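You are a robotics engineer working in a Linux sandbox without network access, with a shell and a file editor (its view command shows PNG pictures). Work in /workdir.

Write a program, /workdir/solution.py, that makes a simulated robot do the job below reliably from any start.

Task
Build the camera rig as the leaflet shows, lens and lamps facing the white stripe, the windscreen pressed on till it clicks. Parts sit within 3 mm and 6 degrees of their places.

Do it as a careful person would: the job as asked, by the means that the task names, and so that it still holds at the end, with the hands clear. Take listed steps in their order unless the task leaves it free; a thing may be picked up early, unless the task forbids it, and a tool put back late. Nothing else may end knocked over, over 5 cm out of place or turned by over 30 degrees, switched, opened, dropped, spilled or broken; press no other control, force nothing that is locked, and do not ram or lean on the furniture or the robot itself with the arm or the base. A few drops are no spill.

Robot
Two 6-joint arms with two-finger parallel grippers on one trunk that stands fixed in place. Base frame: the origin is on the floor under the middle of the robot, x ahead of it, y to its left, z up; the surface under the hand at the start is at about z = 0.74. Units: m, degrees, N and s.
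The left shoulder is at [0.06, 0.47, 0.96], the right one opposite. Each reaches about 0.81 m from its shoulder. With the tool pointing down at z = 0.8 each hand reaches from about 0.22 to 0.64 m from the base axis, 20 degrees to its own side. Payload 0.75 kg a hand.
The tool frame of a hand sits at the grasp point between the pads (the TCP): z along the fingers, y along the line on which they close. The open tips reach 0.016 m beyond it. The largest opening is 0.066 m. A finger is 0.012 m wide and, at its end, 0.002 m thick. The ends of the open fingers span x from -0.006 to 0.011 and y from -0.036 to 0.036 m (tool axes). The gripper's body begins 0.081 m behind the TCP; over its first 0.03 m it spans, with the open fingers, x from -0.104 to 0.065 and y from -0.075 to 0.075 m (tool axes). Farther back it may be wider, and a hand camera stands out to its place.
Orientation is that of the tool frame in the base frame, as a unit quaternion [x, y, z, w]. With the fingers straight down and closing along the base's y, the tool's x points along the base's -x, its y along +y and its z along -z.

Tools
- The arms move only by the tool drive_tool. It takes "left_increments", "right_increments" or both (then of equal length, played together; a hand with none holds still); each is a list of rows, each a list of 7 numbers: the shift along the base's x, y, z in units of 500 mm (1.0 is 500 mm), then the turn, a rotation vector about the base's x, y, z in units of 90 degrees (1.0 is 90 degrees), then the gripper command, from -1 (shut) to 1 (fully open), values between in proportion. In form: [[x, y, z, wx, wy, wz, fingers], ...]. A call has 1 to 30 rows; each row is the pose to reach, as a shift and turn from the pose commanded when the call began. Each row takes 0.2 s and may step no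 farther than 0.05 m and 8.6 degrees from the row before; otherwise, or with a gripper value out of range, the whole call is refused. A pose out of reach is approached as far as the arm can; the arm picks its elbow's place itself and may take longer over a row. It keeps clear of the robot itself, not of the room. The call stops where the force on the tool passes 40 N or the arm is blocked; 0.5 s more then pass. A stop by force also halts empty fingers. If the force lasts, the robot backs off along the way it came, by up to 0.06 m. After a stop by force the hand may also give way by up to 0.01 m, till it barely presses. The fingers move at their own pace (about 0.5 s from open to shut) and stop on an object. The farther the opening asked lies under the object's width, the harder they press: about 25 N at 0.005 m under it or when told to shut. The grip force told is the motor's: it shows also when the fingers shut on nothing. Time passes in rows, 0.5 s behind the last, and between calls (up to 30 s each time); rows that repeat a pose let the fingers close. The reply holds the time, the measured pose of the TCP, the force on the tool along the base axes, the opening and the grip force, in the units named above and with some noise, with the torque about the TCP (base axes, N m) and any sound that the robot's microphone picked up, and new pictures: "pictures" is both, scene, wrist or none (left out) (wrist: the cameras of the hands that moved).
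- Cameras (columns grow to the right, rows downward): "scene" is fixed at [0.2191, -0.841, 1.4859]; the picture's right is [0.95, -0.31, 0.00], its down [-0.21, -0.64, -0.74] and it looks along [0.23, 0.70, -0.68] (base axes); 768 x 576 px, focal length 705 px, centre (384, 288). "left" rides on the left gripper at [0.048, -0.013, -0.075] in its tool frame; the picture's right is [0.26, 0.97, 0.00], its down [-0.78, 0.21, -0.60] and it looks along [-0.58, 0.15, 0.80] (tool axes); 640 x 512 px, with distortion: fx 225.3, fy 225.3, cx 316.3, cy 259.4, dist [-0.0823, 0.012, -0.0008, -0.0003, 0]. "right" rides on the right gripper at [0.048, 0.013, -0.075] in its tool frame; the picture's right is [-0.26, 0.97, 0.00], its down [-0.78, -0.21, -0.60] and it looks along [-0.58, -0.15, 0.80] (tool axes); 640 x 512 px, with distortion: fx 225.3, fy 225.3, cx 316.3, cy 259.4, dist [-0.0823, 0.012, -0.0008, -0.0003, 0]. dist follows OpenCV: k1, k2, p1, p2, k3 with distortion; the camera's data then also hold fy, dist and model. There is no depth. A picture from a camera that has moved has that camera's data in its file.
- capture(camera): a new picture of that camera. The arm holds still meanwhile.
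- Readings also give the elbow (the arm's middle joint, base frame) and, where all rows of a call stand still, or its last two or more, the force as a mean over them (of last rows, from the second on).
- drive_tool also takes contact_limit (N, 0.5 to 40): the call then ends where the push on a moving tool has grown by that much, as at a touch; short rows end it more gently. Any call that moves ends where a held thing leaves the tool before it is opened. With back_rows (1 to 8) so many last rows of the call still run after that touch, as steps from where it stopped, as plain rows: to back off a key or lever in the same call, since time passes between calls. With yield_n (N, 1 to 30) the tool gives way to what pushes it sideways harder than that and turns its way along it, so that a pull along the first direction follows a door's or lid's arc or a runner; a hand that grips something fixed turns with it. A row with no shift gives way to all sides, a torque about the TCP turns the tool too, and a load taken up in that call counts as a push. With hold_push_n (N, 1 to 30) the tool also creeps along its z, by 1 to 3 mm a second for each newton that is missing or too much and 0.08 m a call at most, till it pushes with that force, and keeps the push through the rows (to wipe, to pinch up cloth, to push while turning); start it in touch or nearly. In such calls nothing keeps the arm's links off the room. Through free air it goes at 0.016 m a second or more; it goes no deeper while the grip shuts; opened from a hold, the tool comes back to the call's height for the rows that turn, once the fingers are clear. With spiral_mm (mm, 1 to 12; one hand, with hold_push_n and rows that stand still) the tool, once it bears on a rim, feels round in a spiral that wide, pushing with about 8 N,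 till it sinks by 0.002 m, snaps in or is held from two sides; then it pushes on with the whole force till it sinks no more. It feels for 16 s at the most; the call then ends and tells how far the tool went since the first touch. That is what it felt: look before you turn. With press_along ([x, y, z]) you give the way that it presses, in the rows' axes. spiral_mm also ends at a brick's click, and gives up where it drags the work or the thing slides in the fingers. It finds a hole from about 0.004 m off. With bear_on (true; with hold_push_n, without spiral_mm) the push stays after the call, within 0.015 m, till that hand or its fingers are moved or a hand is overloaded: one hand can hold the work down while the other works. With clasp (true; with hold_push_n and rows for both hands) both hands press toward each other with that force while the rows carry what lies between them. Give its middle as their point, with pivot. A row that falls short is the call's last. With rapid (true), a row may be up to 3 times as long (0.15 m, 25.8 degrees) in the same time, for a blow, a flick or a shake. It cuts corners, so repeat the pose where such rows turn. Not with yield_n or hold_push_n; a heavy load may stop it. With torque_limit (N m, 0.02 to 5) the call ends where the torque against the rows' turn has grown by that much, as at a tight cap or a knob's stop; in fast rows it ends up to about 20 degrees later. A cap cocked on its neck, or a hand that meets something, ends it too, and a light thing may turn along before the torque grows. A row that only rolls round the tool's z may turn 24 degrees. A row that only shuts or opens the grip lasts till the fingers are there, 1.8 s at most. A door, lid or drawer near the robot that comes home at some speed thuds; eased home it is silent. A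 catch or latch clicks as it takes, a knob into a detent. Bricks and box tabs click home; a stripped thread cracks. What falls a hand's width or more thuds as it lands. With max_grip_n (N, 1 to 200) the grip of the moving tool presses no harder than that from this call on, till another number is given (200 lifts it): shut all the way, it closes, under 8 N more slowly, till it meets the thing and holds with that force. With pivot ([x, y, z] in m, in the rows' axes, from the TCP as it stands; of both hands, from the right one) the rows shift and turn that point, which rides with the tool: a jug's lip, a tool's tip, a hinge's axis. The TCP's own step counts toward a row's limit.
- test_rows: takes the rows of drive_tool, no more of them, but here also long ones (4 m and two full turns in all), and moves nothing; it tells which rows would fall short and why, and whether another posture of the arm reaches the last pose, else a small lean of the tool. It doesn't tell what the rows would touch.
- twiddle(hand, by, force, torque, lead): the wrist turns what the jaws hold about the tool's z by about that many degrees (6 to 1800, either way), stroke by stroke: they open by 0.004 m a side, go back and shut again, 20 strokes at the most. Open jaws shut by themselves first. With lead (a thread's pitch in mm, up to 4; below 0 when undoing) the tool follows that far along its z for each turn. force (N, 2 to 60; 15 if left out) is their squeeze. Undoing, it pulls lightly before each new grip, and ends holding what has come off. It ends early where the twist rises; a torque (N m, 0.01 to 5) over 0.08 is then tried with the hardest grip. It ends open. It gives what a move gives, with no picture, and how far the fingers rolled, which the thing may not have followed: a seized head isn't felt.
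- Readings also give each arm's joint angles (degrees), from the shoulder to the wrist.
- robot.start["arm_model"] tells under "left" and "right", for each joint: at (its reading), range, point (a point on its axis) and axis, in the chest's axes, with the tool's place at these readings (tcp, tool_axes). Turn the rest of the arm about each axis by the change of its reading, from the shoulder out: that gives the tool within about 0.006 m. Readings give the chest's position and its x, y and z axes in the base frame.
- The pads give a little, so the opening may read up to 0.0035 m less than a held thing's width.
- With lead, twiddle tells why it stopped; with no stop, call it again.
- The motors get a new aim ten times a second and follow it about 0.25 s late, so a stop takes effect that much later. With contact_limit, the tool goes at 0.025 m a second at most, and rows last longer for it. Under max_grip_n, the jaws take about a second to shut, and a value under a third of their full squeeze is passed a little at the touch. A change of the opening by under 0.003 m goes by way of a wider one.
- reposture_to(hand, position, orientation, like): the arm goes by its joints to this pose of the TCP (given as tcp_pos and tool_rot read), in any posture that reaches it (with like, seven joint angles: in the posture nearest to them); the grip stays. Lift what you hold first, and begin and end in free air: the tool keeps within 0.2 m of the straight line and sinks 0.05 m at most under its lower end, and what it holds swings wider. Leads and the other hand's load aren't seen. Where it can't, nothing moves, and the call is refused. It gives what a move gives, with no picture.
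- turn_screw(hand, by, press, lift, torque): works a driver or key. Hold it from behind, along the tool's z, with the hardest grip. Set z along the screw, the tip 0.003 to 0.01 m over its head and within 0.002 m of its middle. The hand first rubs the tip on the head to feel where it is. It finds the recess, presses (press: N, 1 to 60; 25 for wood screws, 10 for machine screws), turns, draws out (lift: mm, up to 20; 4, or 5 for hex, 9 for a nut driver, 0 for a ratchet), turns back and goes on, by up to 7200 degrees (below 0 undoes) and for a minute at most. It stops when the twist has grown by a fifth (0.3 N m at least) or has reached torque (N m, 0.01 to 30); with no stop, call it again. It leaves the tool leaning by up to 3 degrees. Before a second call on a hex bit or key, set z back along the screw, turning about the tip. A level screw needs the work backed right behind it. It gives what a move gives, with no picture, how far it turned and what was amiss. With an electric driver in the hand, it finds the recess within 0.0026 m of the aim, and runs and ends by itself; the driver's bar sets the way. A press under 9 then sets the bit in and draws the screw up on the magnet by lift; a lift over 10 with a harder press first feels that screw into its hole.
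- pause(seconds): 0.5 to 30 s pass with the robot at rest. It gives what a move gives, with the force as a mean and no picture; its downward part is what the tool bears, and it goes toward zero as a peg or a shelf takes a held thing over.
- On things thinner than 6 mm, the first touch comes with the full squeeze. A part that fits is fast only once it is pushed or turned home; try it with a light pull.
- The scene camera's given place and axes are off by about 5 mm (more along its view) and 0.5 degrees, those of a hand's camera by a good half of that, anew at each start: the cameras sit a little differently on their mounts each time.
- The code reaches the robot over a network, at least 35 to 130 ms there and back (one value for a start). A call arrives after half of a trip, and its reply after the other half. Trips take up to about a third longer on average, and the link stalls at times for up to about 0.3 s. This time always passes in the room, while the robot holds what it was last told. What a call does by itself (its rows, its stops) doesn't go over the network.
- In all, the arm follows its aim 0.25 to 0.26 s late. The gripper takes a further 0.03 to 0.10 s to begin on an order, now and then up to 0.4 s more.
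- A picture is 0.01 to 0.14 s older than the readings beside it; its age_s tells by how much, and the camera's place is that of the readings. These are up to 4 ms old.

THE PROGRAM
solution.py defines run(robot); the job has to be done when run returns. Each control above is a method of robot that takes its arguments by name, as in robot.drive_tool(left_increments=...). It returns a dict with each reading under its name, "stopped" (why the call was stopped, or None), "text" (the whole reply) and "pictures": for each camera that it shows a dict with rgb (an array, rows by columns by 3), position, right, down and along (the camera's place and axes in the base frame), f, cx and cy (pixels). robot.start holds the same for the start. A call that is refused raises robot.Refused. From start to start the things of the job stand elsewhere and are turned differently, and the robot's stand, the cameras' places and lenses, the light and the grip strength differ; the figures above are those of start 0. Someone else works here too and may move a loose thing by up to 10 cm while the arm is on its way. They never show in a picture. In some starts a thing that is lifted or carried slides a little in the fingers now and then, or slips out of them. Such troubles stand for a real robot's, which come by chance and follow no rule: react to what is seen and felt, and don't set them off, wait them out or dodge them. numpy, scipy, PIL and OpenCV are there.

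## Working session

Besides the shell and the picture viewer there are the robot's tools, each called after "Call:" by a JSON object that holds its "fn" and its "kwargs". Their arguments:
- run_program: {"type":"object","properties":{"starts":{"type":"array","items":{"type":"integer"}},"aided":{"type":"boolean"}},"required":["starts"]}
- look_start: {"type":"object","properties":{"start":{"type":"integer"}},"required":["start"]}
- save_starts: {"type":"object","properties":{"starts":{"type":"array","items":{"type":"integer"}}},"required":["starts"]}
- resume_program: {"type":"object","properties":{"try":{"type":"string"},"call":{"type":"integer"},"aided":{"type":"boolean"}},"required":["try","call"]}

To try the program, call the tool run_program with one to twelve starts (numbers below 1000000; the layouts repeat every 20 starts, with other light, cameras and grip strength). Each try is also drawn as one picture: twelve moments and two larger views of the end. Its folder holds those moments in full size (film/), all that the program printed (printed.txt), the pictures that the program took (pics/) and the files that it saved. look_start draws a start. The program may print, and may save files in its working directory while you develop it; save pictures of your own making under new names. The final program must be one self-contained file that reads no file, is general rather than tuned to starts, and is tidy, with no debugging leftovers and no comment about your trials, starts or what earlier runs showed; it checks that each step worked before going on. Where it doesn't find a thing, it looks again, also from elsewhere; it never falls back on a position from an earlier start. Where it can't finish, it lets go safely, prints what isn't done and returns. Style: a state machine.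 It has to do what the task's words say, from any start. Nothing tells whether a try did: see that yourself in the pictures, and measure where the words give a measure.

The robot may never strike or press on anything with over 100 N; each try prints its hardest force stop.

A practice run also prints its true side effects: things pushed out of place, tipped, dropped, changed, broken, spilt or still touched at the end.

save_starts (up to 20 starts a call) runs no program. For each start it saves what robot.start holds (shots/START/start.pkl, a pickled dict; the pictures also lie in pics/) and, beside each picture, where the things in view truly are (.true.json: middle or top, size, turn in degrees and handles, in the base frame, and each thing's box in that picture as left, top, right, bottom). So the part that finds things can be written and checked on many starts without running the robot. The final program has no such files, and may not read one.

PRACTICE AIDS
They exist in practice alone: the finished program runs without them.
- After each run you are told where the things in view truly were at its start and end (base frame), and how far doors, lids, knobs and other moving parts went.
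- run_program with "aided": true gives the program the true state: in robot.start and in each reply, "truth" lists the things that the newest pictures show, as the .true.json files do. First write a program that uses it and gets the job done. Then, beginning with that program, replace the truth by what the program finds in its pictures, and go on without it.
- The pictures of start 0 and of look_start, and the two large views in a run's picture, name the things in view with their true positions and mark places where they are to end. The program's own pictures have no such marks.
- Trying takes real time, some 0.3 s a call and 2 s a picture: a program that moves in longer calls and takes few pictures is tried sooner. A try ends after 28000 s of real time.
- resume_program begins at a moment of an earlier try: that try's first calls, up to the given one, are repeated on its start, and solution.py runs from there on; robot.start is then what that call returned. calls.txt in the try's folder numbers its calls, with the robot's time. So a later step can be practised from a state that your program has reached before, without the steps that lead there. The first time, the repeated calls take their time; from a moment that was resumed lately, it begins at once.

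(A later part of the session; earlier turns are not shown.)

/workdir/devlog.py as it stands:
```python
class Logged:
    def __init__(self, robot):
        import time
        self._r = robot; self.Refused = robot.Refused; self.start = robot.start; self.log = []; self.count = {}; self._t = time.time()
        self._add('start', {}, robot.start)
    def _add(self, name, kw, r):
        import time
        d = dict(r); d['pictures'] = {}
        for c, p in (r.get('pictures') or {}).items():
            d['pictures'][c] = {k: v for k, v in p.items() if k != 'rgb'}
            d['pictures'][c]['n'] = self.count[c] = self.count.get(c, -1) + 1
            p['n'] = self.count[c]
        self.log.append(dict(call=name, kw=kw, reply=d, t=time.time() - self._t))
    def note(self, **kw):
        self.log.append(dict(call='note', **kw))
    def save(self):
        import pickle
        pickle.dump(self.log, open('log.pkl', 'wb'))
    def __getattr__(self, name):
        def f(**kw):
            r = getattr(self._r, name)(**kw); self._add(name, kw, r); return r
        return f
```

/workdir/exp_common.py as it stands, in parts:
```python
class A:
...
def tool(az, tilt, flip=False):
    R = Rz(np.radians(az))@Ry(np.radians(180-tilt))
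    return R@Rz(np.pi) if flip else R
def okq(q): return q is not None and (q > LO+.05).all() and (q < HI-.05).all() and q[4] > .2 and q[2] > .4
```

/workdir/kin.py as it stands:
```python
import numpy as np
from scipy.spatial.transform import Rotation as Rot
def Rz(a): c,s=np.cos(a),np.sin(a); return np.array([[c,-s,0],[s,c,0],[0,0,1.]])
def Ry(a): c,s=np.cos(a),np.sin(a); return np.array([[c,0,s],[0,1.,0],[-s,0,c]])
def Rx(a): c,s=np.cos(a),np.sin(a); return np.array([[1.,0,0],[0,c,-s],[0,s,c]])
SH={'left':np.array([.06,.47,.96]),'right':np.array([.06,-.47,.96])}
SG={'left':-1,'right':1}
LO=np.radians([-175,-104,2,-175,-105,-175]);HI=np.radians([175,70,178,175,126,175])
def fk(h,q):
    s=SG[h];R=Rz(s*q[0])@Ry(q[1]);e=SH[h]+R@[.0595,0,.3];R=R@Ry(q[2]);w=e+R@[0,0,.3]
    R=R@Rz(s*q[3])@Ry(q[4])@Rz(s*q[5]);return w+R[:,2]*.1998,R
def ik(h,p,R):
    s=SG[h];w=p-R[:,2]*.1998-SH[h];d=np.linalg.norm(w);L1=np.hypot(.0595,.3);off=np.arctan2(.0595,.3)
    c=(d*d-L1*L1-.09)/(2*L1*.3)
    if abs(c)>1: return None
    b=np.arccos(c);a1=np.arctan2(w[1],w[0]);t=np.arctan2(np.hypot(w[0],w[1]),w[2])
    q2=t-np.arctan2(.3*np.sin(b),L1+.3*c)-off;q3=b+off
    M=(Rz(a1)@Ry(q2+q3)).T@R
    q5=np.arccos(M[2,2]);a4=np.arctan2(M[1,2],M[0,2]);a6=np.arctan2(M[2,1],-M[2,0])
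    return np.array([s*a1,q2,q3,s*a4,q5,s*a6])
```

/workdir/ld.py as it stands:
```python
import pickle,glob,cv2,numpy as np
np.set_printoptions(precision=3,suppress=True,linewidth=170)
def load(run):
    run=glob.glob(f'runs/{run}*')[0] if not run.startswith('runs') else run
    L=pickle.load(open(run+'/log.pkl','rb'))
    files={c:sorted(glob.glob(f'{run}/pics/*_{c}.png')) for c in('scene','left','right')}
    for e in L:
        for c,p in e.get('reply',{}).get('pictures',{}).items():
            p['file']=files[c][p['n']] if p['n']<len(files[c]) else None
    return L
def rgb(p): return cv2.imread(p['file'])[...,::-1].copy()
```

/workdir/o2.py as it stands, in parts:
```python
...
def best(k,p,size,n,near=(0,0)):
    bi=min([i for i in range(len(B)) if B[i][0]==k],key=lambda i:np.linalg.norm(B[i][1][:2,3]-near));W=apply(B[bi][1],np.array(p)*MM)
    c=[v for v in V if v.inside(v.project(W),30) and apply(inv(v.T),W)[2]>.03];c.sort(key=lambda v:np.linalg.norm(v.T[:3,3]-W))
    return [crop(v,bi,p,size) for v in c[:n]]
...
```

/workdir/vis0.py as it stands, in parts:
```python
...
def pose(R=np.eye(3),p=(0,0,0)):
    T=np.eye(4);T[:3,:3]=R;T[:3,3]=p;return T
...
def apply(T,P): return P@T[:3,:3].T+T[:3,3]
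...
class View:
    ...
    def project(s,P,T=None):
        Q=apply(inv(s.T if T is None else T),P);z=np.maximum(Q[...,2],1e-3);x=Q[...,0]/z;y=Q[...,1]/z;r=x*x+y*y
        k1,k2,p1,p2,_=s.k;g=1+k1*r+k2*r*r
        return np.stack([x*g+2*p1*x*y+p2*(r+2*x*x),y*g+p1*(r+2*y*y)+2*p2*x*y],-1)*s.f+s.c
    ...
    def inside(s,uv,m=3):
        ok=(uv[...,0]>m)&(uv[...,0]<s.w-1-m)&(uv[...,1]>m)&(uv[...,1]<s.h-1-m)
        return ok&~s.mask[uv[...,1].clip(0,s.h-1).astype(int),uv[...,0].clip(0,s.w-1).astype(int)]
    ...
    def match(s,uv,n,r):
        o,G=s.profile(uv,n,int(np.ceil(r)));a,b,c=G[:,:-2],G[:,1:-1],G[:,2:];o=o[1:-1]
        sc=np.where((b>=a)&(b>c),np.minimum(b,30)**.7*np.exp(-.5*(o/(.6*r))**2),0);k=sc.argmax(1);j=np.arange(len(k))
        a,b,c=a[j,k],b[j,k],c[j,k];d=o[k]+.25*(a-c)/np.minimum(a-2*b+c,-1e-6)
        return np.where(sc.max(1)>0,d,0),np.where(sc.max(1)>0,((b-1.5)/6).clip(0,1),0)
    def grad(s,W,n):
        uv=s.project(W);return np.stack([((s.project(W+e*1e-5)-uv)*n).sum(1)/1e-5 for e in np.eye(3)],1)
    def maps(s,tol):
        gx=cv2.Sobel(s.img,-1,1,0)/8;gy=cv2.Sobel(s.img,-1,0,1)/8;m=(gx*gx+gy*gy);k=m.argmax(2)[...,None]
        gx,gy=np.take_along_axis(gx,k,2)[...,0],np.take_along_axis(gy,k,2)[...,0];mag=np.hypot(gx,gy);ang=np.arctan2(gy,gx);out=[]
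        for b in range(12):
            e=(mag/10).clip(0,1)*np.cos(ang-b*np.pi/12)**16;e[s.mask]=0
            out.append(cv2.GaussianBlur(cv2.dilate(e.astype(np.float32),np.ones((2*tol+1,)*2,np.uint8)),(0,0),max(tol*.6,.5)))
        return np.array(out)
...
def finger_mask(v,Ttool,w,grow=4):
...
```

```bash
cd /workdir
python3 - <<'E'
from fit0 import *
exec(open('exp_common.py').read())
d=pickle.load(open('shots/0/start.pkl','rb'))
X,Y=np.meshgrid(np.arange(.22,.73,.04),np.arange(.5,-.51,-.04),indexing='ij');P=np.stack([X,Y,X*0+.77],-1);cnt=np.zeros(X.shape,int);best=np.full(X.shape,9.)
for h in('left','right'):
    p=d['pictures'][h];v=View(p,p['rgb']);Tt=pose(Rot.from_quat(d[h+'_tool_rot']).as_matrix(),d[h+'_tcp_pos']);C=inv(Tt)@v.T;v.mask=finger_mask(v,Tt,.066,6);s=-SG[h]
    for x,y,z,az,t in [(.30,.50,1.05,0,10),(.27,.37,.95,-15,20),(.50,.42,.95,-25,25),(.50,.17,.95,-20,28),(.26,.16,.95,-10,15)]:
        T=pose(tool(az*s,t),[x,y*s,z]);print(np.degrees(ik(h,T[:3,3],T[:3,:3])).round(),end='');v.T=T@C;dist=np.linalg.norm(P-v.T[:3,3],axis=-1);ok=v.inside(v.project(P),15)&(dist<.45);cnt+=ok;best=np.where(ok,np.minimum(best,dist),best)
print()
for a,b in zip(cnt,best): print(''.join(map(str,a)),' ',''.join(str(min(int(x*20),9)) for x in b))
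E
cat > exp4.py <<'E'
def run(robot):
    robot = Logged(robot)
    try: go(robot)
    finally: robot.save()
def go(robot):
    arms = {h: A(robot, h) for h in ('left', 'right')}
    for a in arms.values(): a.R = tool(0, 0)
    for k, (x,y,z,az,t) in enumerate([(.30,.50,1.05,0,10),(.27,.37,.95,-15,20),(.50,.42,.95,-25,25),(.50,.17,.95,-20,28),(.26,.16,.95,-10,15)]):
        goal = {h: (np.array([x, -SG[h]*y, z]), tool(-SG[h]*az, t)) for h in arms}
        n = int(max(max(np.linalg.norm(goal[h][0]-a.p)/.045, Rot.from_matrix(goal[h][1]@a.R.T).magnitude()/.14) for h, a in arms.items()))+1
        kw = {}
        for h, a in arms.items():
            d = np.r_[(goal[h][0]-a.p)/.5, Rot.from_matrix(goal[h][1]@a.R.T).as_rotvec()/(np.pi/2)]
            kw[h+'_increments'] = [[*map(float, d*min(i, n)/n), 1] for i in range(1, n+2)]
            a.p, a.R = goal[h]
        robot.drive_tool(**kw, pictures='both' if k == 0 else 'wrist')
E
cat kin.py devlog.py exp_common.py exp4.py > solution.py
```

```text
[ -8. -29. 120.   1.  79.  -8.][ 30. -33. 144.  -7.  50.  18.][  2.   6. 108.  14.  44. -31.][ 37.  20.  89. -11.  45.  23.][ 64.   0. 113. -14.  59.  60.][ -8. -29. 120.   1.  79.  -8.][ 30. -33. 144.  -7.  50.  18.][  2.   6. 108.  14.  44. -31.][ 37.  20.  89. -11.  45.  23.][ 64.   0. 113. -14.  59.  60.]
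20111122223222232222111012   59766554444555544445566945
23333222233322333222333332   55444555445555555555544455
33333333333333333333333333   55555555555555555555555555
33333333333333333333333333   55555555555566555555555556
23333321233200233212333332   66555666666799766666655666
23332211211000012210223332   66666666666999966669666666
11323222233322332222232311   88745556677655677665554788
22323344444432444434332222   44445544445555554444554444
11233344444333344444333211   55555555555566555555555555
11333222233222233222233211   55555555555666655555555555
12222211122222222111222221   65566665566666666566666556
12222211111100111111222221   66666666666699666666666666
12222221111111111112222211   77777777777777777777777777
```

```bash
cd /workdir; python3 - <<'E'
from fit0 import *
exec(open('exp_common.py').read())
d=pickle.load(open('shots/0/start.pkl','rb'))
X,Y=np.meshgrid(np.arange(.22,.73,.03),np.linspace(.51,-.51,35),indexing='ij');P=np.stack([X,Y,X*0+.77],-1)
h='left';p=d['pictures'][h];v=View(p,p['rgb']);Tt=pose(Rot.from_quat(d[h+'_tool_rot']).as_matrix(),d[h+'_tcp_pos']);C=inv(Tt)@v.T;v.mask=finger_mask(v,Tt,.066,22)
def cov(Q):
    cnt=0;qs=[]
    for x,y,z,az,t in Q:
        T=pose(tool(az,t),[x,y,z]);q=ik(h,T[:3,3],T[:3,:3])
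        if not okq(q) or q[2]<.8 or q[2]>2.5 or z<.93 or y<.16 or x>.56 or y>.52 or x<.22 or t>40: return -1e9,0
        qs.append(q);v.T=T@C;dist=np.linalg.norm(P-v.T[:3,3],axis=-1);uv=v.project(P);ok=v.inside(uv,25)&(apply(inv(v.T),P)[...,2]>.05);cnt=cnt+ok*np.clip((.5-dist)/.22,0,1)
    cnt=cnt+cnt[:,::-1];return -np.exp(-2*cnt).mean()-.002*np.abs(np.diff(qs,axis=0)).max(1).sum(),cnt
Q=np.array([(.30,.50,1.05,0,10),(.27,.37,.95,-15,20),(.50,.42,.95,-25,25),(.50,.17,.95,-20,28),(.26,.16,.95,-10,15)]);best=cov(Q)[0];rng=np.random.default_rng(0)
for it in range(9000):
    N=Q.copy();k=rng.integers(1,5);N[k]+=rng.normal(size=5)*[.03,.03,.02,15,6]*rng.uniform(.2,2);s=cov(N)[0]
    if s>best: best,Q=s,N
print(best,Q.round(2))
for a in cov(Q)[1]: print(''.join(str(min(int(x*2),9)) for x in a))
E
```

```text
-0.05634730384821665 [[  0.3    0.5    1.05   0.    10.  ]
 [  0.48   0.29   0.95  26.87 -31.5 ]
 [  0.41   0.26   0.96 -22.43  16.67]
 [  0.56   0.2    0.95  -6.75  33.17]
 [  0.37   0.18   0.93 -19.76 -17.42]]
11122222333221113331112233322222111
23333233333322233333222333333233332
23334444433332333333323333444443332
33344444444333333333333344444444333
22224444444333312221333344444442222
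12222246666553332223335566664222221
13344444446553333233335564444444331
23333244446555333433355564444233332
23311344444555334443355544444311332
22213333333333322222333333333331222
11333333333313332223331333333333311
12335344353311322122311335344353321
22443333344443344544334444333334422
23333333344443445554434444333333332
22223333444434334443343444433332222
12222333333333333333333333333322221
01222223222233332323333222232222210
```

```bash
cd /workdir; sed -i 's/\[(.30,.50,1.05,0,10),(.27,.37,.95,-15,20),(.50,.42,.95,-25,25),(.50,.17,.95,-20,28),(.26,.16,.95,-10,15)\]/[(.30,.50,1.05,0,10),(.48,.30,.95,25,-30),(.37,.18,.94,-20,-17),(.41,.26,.96,-22,17),(.56,.20,.95,-7,33)]/' exp4.py; cat kin.py devlog.py exp_common.py exp4.py > solution.py
mkdir -p src; cat > src/a_geometry.py <<'E'
"""Builds the camera rig of the leaflet with two arms.

Every thing on the table has a wire model. One Kalman filter fits these models to the edges in
the pictures and learns at the same time how the hands and cameras differ from their readings.
A planner picks the hand and grasp for each part, with a stop on the table where one grasp won't
do. A state machine fetches, fits and checks the parts in the leaflet's order.
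"""
import itertools
from dataclasses import dataclass

import cv2
import numpy as np
from scipy.spatial import ConvexHull
from scipy.spatial.transform import Rotation

MM = 1e-3
DEG = np.pi / 180
TABLE_Z = 0.74
UP = np.array([0.0, 0.0, 1.0])
HANDS = ("left", "right")


# ---------------------------------------------------------------- poses

def turn(vector):
    return Rotation.from_rotvec(vector).as_matrix()


def axis_turn(axis, angle):
    """Rotation matrices about a coordinate axis; the angle may be an array."""
    angle = np.asarray(angle, float)
    R = np.zeros(angle.shape + (3, 3))
    i, j = (axis + 1) % 3, (axis + 2) % 3
    R[..., axis, axis] = 1
    R[..., i, i] = R[..., j, j] = np.cos(angle)
    R[..., j, i] = np.sin(angle)
    R[..., i, j] = -R[..., j, i]
    return R


def rot_x(angle):
    return axis_turn(0, angle)


def rot_y(angle):
    return axis_turn(1, angle)


def rot_z(angle):
    return axis_turn(2, angle)


def pose(R=np.eye(3), p=(0.0, 0.0, 0.0)):
    p = np.asarray(p, float)
    T = np.zeros(np.broadcast_shapes(R.shape[:-2], p.shape[:-1]) + (4, 4))
    T[..., :3, :3], T[..., :3, 3], T[..., 3, 3] = R, p, 1
    return T


def inv(T):
    R = np.swapaxes(T[..., :3, :3], -1, -2)
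    return pose(R, -(R @ T[..., :3, 3:])[..., 0])


def apply(T, points):
    return points @ T[:3, :3].T + T[:3, 3]


def shifted(T, shift):
    return pose(T[..., :3, :3], T[..., :3, 3] + shift)


def nudge(T, twist):
    """T shifted by twist[:3] and turned about its own origin by twist[3:]."""
    return pose(turn(twist[3:]) @ T[:3, :3], T[:3, 3] + twist[:3])


def gap(A, B):
    """The twist that nudges B to A."""
    return np.r_[A[:3, 3] - B[:3, 3], Rotation.from_matrix(A[:3, :3] @ B[:3, :3].T).as_rotvec()]


def lever(R, origin):
    """Maps a twist about origin, in the axes R, to a twist about the base frame's origin."""
    M = np.zeros((6, 6))
    M[:3, :3] = M[3:, 3:] = R
    M[:3, 3:] = np.cross(origin, R.T).T
    return M


def unit(v):
    return v / np.maximum(np.linalg.norm(v, axis=-1, keepdims=True), 1e-12)


def norm(v):
    return np.linalg.norm(v, axis=-1)


def spread(*sigmas):
    """Six standard deviations, three in mm and three in degrees, in SI units."""
    values = np.repeat(sigmas, 3) if len(sigmas) == 2 else np.array(sigmas, float)
    return values * np.repeat([MM, DEG], 3)


def aimed(heading, tilt):
    """The tool's rotation with the fingers leaning from straight down toward a heading."""
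    return rot_z(heading) @ rot_y(np.pi - np.asarray(tilt))


# ---------------------------------------------------------------- arm kinematics

UPPER_ARM = np.array([0.0595, 0.0, 0.3])
FOREARM = 0.3
HAND_LENGTH = 0.1998
JOINT_LOW = np.array([-175, -104, 2, -175, -105, -175]) * DEG
JOINT_HIGH = np.array([175, 70, 178, 175, 126, 175]) * DEG


class Chain:
    """Kinematics of one arm. Joint vectors and poses may be stacked."""

    def __init__(self, shoulder, sign):
        self.shoulder, self.sign = np.array(shoulder, float), sign

    def frames(self, q):
        """Elbow, wrist, tool pose and the six joint axes."""
        s = self.sign
        waist = rot_z(s * q[..., 0])
        upper = waist @ rot_y(q[..., 1])
        fore = upper @ rot_y(q[..., 2])
        rolled = fore @ rot_z(s * q[..., 3])
        R = rolled @ rot_y(q[..., 4]) @ rot_z(s * q[..., 5])
        elbow = self.shoulder + upper @ UPPER_ARM
        wrist = elbow + fore[..., 2] * FOREARM
        axes = [s * waist[..., 2], waist[..., 1], waist[..., 1], s * fore[..., 2], rolled[..., 1], s * R[..., 2]]
        return elbow, wrist, pose(R, wrist + R[..., 2] * HAND_LENGTH), np.stack(axes, -2)

    def forward(self, q):
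        return self.frames(q)[2]

    def jacobian(self, q):
        """Twist about the TCP per joint."""
        elbow, wrist, T, axes = self.frames(q)
        pivots = np.array([self.shoulder, self.shoulder, elbow, wrist, wrist, wrist])
        return np.r_[np.cross(axes, T[:3, 3] - pivots).T, axes.T]

    def weight_torque(self, q):
        """Rough torque of the arm's own weight on each joint."""
        elbow, wrist, T, axes = self.frames(q)
        pivots = np.array([self.shoulder, self.shoulder, elbow, wrist, wrist, wrist])
        links = ((0.8, (self.shoulder + elbow) / 2, 2), (0.7, (elbow + wrist) / 2, 3),
                 (1.0, wrist + T[:3, :3] @ [-0.01, 0, 0.09], 6))
        return sum((np.cross(centre - pivots, -9.81 * mass * UP) * axes).sum(1) * (np.arange(6) < joints)
                   for mass, centre, joints in links)

    def inverse(self, T):
        """Joint angles with the elbow up; NaN where the pose is out of reach."""
        w = T[..., :3, 3] - T[..., :3, 2] * HAND_LENGTH - self.shoulder
        upper, offset = norm(UPPER_ARM), np.arctan2(UPPER_ARM[0], UPPER_ARM[2])
        cosine = (norm(w) ** 2 - upper ** 2 - FOREARM ** 2) / (2 * upper * FOREARM)
        cosine = np.where(np.abs(cosine) <= 1, cosine, np.nan)
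        bend = np.arccos(cosine)
        waist = np.arctan2(w[..., 1], w[..., 0])
        shoulder = (np.arctan2(norm(w[..., :2]), w[..., 2]) - offset
                    - np.arctan2(FOREARM * np.sin(bend), upper + FOREARM * cosine))
        M = np.swapaxes(rot_z(waist) @ rot_y(shoulder + bend + offset), -1, -2) @ T[..., :3, :3]
        return np.stack([self.sign * waist, shoulder, bend + offset,
                         self.sign * np.arctan2(M[..., 1, 2], M[..., 0, 2]),
                         np.arccos(M[..., 2, 2].clip(-1, 1)),
                         self.sign * np.arctan2(M[..., 2, 1], -M[..., 2, 0])], -1)

    @staticmethod
    def leeway(q):
        """Smallest distance of a joint from its limit or from a singular posture."""
        low = np.maximum(JOINT_LOW, np.array([-60, -80, 20, -130, 8, -175]) * DEG)
        high = np.minimum(JOINT_HIGH, np.array([120, 70, 160, 130, 126, 175]) * DEG)
        return np.nan_to_num(np.minimum(q - low, high - q).min(-1), nan=-1.0)
E
cat > src/b_shapes.py <<'E'


# ---------------------------------------------------------------- models of the things (mm)

def rect(width, depth, z, x=0.0, y=0.0):
    return np.array([[x + i * width / 2, y + j * depth / 2, z] for i, j in ((-1, -1), (1, -1), (1, 1), (-1, 1))])


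def ring(radius, z, x=0.0, y=0.0, corners=20):
    angles = np.arange(corners) * 2 * np.pi / corners
    return np.c_[x + radius * np.cos(angles), y + radius * np.sin(angles), np.full(corners, z)]


def upright(points):
    """A flat outline stood up to face along y."""
    return points[:, [0, 2, 1]]


class Shape:
    """A thing made of convex solids and pockets. Its foot is at z = 0 and its front faces -y."""

    def __init__(self, symmetry=1):
        self.symmetry = symmetry        # turns about z that leave it the same; 0 for a round thing
        self.edges = np.zeros((0, 2, 3))
        self.solids, self.tubes, self.boxes = [], [], []
        self.spots, self.tones = np.zeros((0, 3)), np.zeros(0, int)
        self.templates = {}

    def lines(self, starts, ends):
        self.edges = np.r_[self.edges, np.stack([starts, ends], 1) * MM]
        return self

    def outline(self, points):
        return self.lines(points, np.roll(points, -1, 0))

    def solid(self, points, sign=1):
        self.solids.append((np.unique(ConvexHull(points * MM).equations.round(7), axis=0), sign))
        if sign > 0:
            self.boxes.append(np.array([points.min(0), points.max(0)]) * MM)
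        return self

    def spot(self, points, tone):
        self.spots = np.r_[self.spots, np.reshape(points, (-1, 3)) * MM]
        self.tones = np.r_[self.tones, np.full(len(self.spots) - len(self.tones), TONES.index(tone))]
        return self

    def patch(self, corners, tone, margin=0.0):
        """Colour samples on a quadrilateral; they replace those that lay there."""
        if margin:
            inside = ((self.spots > (corners.min(0) - margin) * MM) & (self.spots < (corners.max(0) + margin) * MM))
            self.spots, self.tones = self.spots[~inside.all(1)], self.tones[~inside.all(1)]
        if tone:
            sides = corners[[1, 3]] - corners[0]
            a, b = ((np.arange(n) + 0.5) / n for n in np.ceil(np.sqrt(norm(sides)) / 1.8).astype(int))
            self.spot(corners[0] + a[:, None, None] * sides[0] + b[:, None] * sides[1], tone)
        return self

    def decal(self, corners, tone):
        return self.outline(corners).patch(corners, tone, 2.5)

    def box(self, width, depth, z0, z1, tone, bevel=0.0, x=0.0, y=0.0):
        """A box; a bevel pulls the visible edges in."""
        low, high = rect(width, depth, z0, x, y), rect(width, depth, z1, x, y)
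        self.solid(np.r_[rect(width - 2 * bevel, depth - 2 * bevel, z0 + bevel, x, y),
                         rect(width - 2 * bevel, depth - 2 * bevel, z1 - bevel, x, y)])
        self.boxes[-1] = np.array([low[0], high[2]]) * MM
        for face in [low, high] + [np.array([low[i], low[i - 1], high[i - 1], high[i]]) for i in range(4)]:
            self.patch(face, tone)
        low, high = (rect(width - 2 * bevel, depth - 2 * bevel, z, x, y) for z in (z0 + bevel, z1 - bevel))
        return self.outline(low).outline(high).lines(low, high)

    def pocket(self, width, depth, floor, top, x=0.0, y=0.0, chamfer=1.0, tone=None):
        throat = rect(width, depth, top - chamfer, x, y)
        mouth = rect(width + 2 * chamfer, depth + 2 * chamfer, top, x, y)
        self.solid(np.r_[rect(width, depth, floor, x, y), throat], -1).outline(throat)
        if chamfer:
            self.solid(np.r_[throat, mouth], -1).outline(mouth)
        return self.patch(mouth, tone, 1.0)

    def tube(self, low, high, tone):
        """A cylinder or cone between two rings."""
        centres = low.mean(0), high.mean(0)
        self.tubes.append(tuple(v * MM for v in (*centres, norm(low[0] - centres[0]), norm(high[0] - centres[1]))))
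        self.spot([low[::2] * t + high[::2] * (1 - t) for t in (0.25, 0.5, 0.75)], tone)
        self.spot([(end[::5] + end.mean(0)) / 2 for end in (low, high)], tone)
        return self.outline(low).outline(high).solid(np.r_[low, high])

    @property
    def bounds(self):
        boxes = np.array(self.boxes)
        return boxes[:, 0].min(0), boxes[:, 1].max(0)

    @property
    def centre(self):
        return np.mean(self.bounds, 0)

    @property
    def radius(self):
        low, high = self.bounds
        return norm(high - low) / 2

    def edges_from(self, eye):
        """Fixed edges and the outlines of the round surfaces as seen from the eye."""
        edges = [self.edges]
        for a, b, radius_a, radius_b in self.tubes:
            axis = unit(b - a)
            radial = (eye - a) - axis * ((eye - a) @ axis)
            cosine = min(radius_a / max(norm(radial), 1e-9), 0.99)
            for side in (1, -1):
                n = unit(radial) * cosine + side * np.cross(axis, unit(radial)) * np.sqrt(1 - cosine ** 2)
                edges.append([[a + n * radius_a, b + n * radius_b]])
        return np.concatenate(edges)

    def hides(self, eye, points, depth=0.5 * MM):
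        """Whether the sight lines to the points run through the thing."""
        rays, through = points - eye, np.zeros(len(points))
        for planes, sign in self.solids:
            slope = rays @ planes[:, :3].T
            slope[np.abs(slope) < 1e-12] = 1e-12
            t = -(planes[:, :3] @ eye + planes[:, 3]) / slope
            enter, leave = np.where(slope < 0, t, 0).max(1), np.where(slope > 0, t, 1).min(1)
            through += sign * (leave.clip(None, 1) - enter.clip(0)).clip(0)
        return through * norm(rays) > depth

    def edge_samples(self, eye, spacing):
        """Visible points on the edges, an angle `spacing` apart, and the edges' directions."""
        edges = self.edges_from(eye)
        along = edges[:, 1] - edges[:, 0]
        counts = np.ceil(norm(along) / norm(edges.mean(1) - eye) / spacing).astype(int).clip(1, 70)
        which = np.repeat(np.arange(len(edges)), counts)
        t = (np.arange(len(which)) - np.repeat(np.cumsum(counts) - counts, counts) + 0.5) / counts[which]
        points, along = edges[which, 0] + along[which] * t[:, None], unit(along)[which]
        keep = ~self.hides(eye, points) & (norm(np.cross(along, unit(points - eye))) > 0.2)
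        return points[keep], along[keep]


TONES = ("dark", "grey", "white", "red", "blue", "green", "amber", "orange", "wood", "pale")


def rack(side):
    shape = Shape().box(170, 122, 0, 18, "wood")
    shape.pocket(19, 19, 6, 18, 50 * side, 36, 0).pocket(70, 5, 6, 18, -40 * side, 36, 0)
    if side > 0:
        shape.outline(ring(11, 18, 60, -34.5))
        return shape.pocket(35, 17.5, 6, 18, 5, -34.5, 0).pocket(35, 17.5, 6, 18, -55, -34.5, 0)
    shape.pocket(24, 12, 6, 18, -58.5, -34.5, 0)
    return shape.pocket(30, 17, 6, 18, 0, -34.5, 0).pocket(35, 17, 6, 18, 58, -34.5, 0)


def make_shapes():
    base = Shape().box(340, 120, 0, 22, "dark", 0.2).decal(rect(330, 10, 22.1, 0, -52), "white")
    base.pocket(50.8, 38.8, 14, 22).pocket(28.8, 14.8, 10, 22, 85, -30)
    base.pocket(16.8, 16.8, 4, 22, -135).pocket(16.8, 16.8, 4, 22, 135)

    camera = Shape().box(118, 42, 0, 66, "dark", 0.2)
    camera.tube(upright(ring(23.4, -21, 0, 35)), upright(ring(23.4, -51, 0, 35)), "dark")
    camera.pocket(33.8, 15.8, 36, 66, 36).pocket(18.8, 18.8, 52, 66).pocket(22.8, 10.8, 44, 66, -40)

    lamp = Shape().box(80, 36, 18, 74, "dark", 0.1).box(31.4, 31.4, 0, 18, "dark")
    lamp.pocket(33.8, 15.8, 40, 74, 0, 5).pocket(68.8, 3.8, 24, 74, 0, -11.3)
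    lamp.outline(upright(rect(60, 36, -18.05, 0, 49))).patch(upright(rect(60, 36, -18.05, 0, 49)), None, 1.0)

    holder = Shape(4).box(28, 28, 14, 34, "grey", 0.1).box(18, 18, 0, 14, "grey")
    holder.outline(ring(10.4, 33)).solid(np.r_[ring(10.4, 18), ring(11.4, 34)], -1).patch(rect(18, 18, 34), None, 2.0)

    remote = Shape(2).box(28, 14, 0, 56, "white", 0.7)
    for y in (-7.1, 7.1):
        remote.outline(upright(ring(6.8, y, 0, 41, 12))).patch(upright(rect(14, 14, y, 0, 41)), None, 2.0)
        remote.patch(upright(rect(9, 9, y, 0, 41)), "red")

    return {
        "base": base, "camera": camera, "lamp": lamp, "holder": holder, "remote": remote,
        "left rack": rack(1), "right rack": rack(-1),
        "riser": Shape(2).box(50, 38, 0, 25, "red", 0.1).patch(rect(30, 18, 25), None, 2.0)
                         .box(30, 18, 25, 36, "pale", 0.3),
        "battery": Shape(2).box(33, 15, 0, 48, "blue", 0.4).decal(rect(24.3, 8.2, 47.8), "white"),
        "drive": Shape(2).box(22, 10, 0, 44, "orange", 0.4),
        "microphone": Shape(0).tube(ring(9.9, 0), ring(9.9, 46), "pale").tube(ring(9.9, 46), ring(9.8, 63.5), "dark"),
        "windscreen": Shape(0).tube(ring(18, 0), ring(18, 33), "green").tube(ring(18, 33), ring(11, 40), "green"),
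        "pole": Shape(4).box(16, 16, 0, 85, "pale", 0.35),
        "filter": Shape(2).box(68, 3, 0, 54, "amber").box(29.5, 6, 54, 70, "amber", 0.15),
    }


SHAPES = make_shapes()

# What stands in the racks: kind and the place of its foot.
RACK_STOCK = {"left rack": (("pole", (50, 36, 6)), ("filter", (-40, 36, 6))),
              "right rack": (("pole", (-50, 36, 6)), ("filter", (40, 36, 6)), ("drive", (-58.5, -34.5, 6)))}
LOOSE_STOCK = {"camera": 1, "lamp": 2, "riser": 1, "windscreen": 1, "battery": 3,
               "holder": 1, "microphone": 1, "remote": 1}

# A finger in the tool's axes with its pad at y = 0: two convex hulls, and its sharp edges.
FINGER_HULLS = (
    np.array([[-2, -0.5, 17], [12, -0.5, 17], [-2, 3, 17], [12, 3, 17],
              [-13, 3, -42], [23, 3, -42], [-13, 22, -42], [19, 22, -42]]) * MM,
    np.array([[-13, 3, -42], [23, 3, -42], [28, 4, -48], [30, 5, -57], [22, 6, -75], [-19, 6, -62], [-19, 6, -75],
              [23, 24, -42], [28, 25, -48], [30, 26, -57], [20, 33, -75], [-15, 33, -75]]) * MM)
FINGER_EDGES = np.array([[[11, 0, 14.5], [1, 0, 14.5]], [[1, 0, 14.5], [-12, 5.5, -42]],
                         [[11, 1.5, 14.5], [16, 15, -20]]])
E
cat > fing.py <<'E'
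from fit0 import *
import pickle
# finger edge lines + per-start mount offsets
obs=[]
def add(key,r,h,p,img):
    v=View(p,img);Tt=pose(Rot.from_quat(r[h+'_tool_rot']).as_matrix(),r[h+'_tcp_pos']);v.T=inv(Tt)@v.T;v.C=v.T.copy();obs.append((key,v,r[h+'_width']))
for s in range(20):
    d=pickle.load(open(f'shots/{s}/start.pkl','rb'))
    for h in('left','right'): add((s,h),d,h,d['pictures'][h],d['pictures'][h]['rgb'])
L=load('006')
for i,e in enumerate(L):
    if 'finger' in e:
        r=L[i-2]['reply'];h=list(r['pictures'])[0]
        for k in range(3): add((14,h),r,h,r['pictures'][h],rgb(r['pictures'][h]))
keys=sorted(set(o[0] for o in obs));M={k:np.zeros(6) for k in keys};M[14,'left'][1]=.0033
from scipy.optimize import least_squares
v=[o for o in obs if o[0]==(14,'left')][0][1];v.T=nudge(v.C,M[14,'left'])
E0=np.array([[[11,0,14],[1.5,0,14]],[[1.5,0,14],[-12,5.5,-42]],[[11,1,14],[16,15,-20]]],float)
lines=[(1,.0659,(389,224),(470,272)),(1,0,(316,205),(424,280)),(-1,0,(316,205),(226,237)),(-1,.0659,(237,187),(50,204)),(-1,.0329,(278,196),(140,221))]
def res(x):
    o=[]
    for sg,w,a,b in lines:
        uv=v.project((np.array([[x[0],x[1],14],[x[2],x[3],-20]])*MM+[0,w/2,0])*[1,sg,1]);n=np.array([b[1]-a[1],a[0]-b[0]]);o+=list((uv-a)@n/np.linalg.norm(n))
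    return o
x=least_squares(res,[11,1,16,15]).x;print(x,np.round(res(x),1));E0[2]=[[x[0],x[1],14],[x[2],x[3],-20]]
t=np.linspace(.08,.92,14)
def pts(E,w):
    P=(E[:,None,0]*(1-t)[:,None]+E[:,None,1]*t[:,None]).reshape(-1,3)*MM+[0,w/2,0];Dn=np.repeat(E[:,1]-E[:,0],len(t),0)*MM
    return np.r_[P,P*[1,-1,1]],np.r_[Dn,Dn*[1,-1,1]]
import itertools
for k in keys:
    key,v,w=[o for o in obs if o[0]==k][0];P,Dn=pts(E0,w);uv=v.project(P,v.C);tn=v.project(P+Dn*.01,v.C)-uv;b=np.round(np.arctan2(tn[:,0],-tn[:,1])/np.pi*12).astype(int)%12;mp=v.maps(2);best=(-1,0)
    for d in itertools.product(np.arange(-6,6.1,1.)*MM,repeat=3):
        uv=v.project(P-d,v.C).round().astype(int).clip(0,511);best=max(best,(mp[b,uv[:,1],uv[:,0]].mean(),d))
    M[k][:3]=best[1]
E=E0.copy();N=len(keys)*6+18
for r in(5,4,3,3,2,2,2,2):
    H=np.zeros((N,N));B=np.zeros(N);R=[]
    for k,v,w in obs:
        v.T=nudge(v.C,M[k]);P,Dn=pts(E,w);uv=v.project(P);tn=v.project(P+Dn*.01)-uv;n=np.c_[-tn[:,1],tn[:,0]];n/=np.linalg.norm(n,axis=1)[:,None]
        d,ww=v.match(uv,n,r);g=v.grad(P,n);ww=ww/(1+(d/(r/2.5))**2)**2*np.tile(np.repeat([.3,1,1],14),2)
        if w<.05: ww=ww*np.tile(np.repeat([0,0,1],14),2) if w<.01 else ww*np.r_[np.ones(42),np.repeat([1,1,1],14)]
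        J=np.zeros((len(P),N));i=keys.index(k)*6;J[:,i:i+6]=-np.c_[g,np.cross(P-v.T[:3,3],g)]
        for j in range(18): J[:,N-18+j]=((pts(E+np.eye(18)[j].reshape(3,2,3),w)[0]-P)*g).sum(1)
        H+=J.T*ww@J/.3**2;B+=J.T*ww@d/.3**2;R.append(np.c_[d,ww])
    pr=np.r_[np.tile([1/.002**2]*3+[1/.004**2]*3,len(keys)),np.full(18,.25)];x=np.linalg.solve(H+np.diag(pr),B-pr*np.r_[np.ravel([M[k] for k in keys]),(E-E0).ravel()*0])
    for i,k in enumerate(keys): M[k]+=x[6*i:6*i+6]
    E+=x[-18:].reshape(3,2,3);R=np.vstack(R);print(r,np.sqrt((R[:,0]**2*R[:,1]).sum()/R[:,1].sum()).round(2),R[:,1].mean().round(2),end=';')
print(E.round(2).tolist());A=np.array([M[k] for k in keys])*([1e3]*3+[57.3]*3);print(A.mean(0),A.std(0),np.abs(A).max(0),M[14,'left']*1e3,M[14,'right']*1e3)
print(np.mean([o[1].C[:3,3] for o in obs[:40:2]],0),np.std([o[1].C[:3,3] for o in obs[:40:2]],0)*1e3)
E
time python3 fing.py
```

```text
[10.814  0.583 17.014 15.479] [-0.4  0.5 -0.4 -2.   0.1 -0.3 -0.6 -0.5 -0.3 -0.5]
5 1.2 0.27;4 0.61 0.43;3 0.35 0.53;3 0.25 0.58;2 0.19 0.56;2 0.18 0.57;2 0.18 0.57;2 0.18 0.57;[[[10.93, 0.55, 16.43], [1.45, 0.28, 15.75]], [[-1.13, 0.14, 15.55], [-20.68, 5.52, -38.81]], [[9.29, 1.24, 13.91], [16.18, 15.71, -20.0]]]
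[-0.001  0.341 -0.005 -0.015 -0.     0.003] [2.028 2.016 3.083 0.182 0.141 0.425] [4.371 5.618 7.902 0.404 0.339 1.255] [-1.353  2.343  0.55  -4.319 -5.915  1.014] [ 2.526 -1.386  1.971  0.783  2.447  6.257]
[ 0.048 -0.013 -0.075] [0.483 0.507 0.189]
real	0m47.411s
user	0m46.511s
sys	0m1.154s
```

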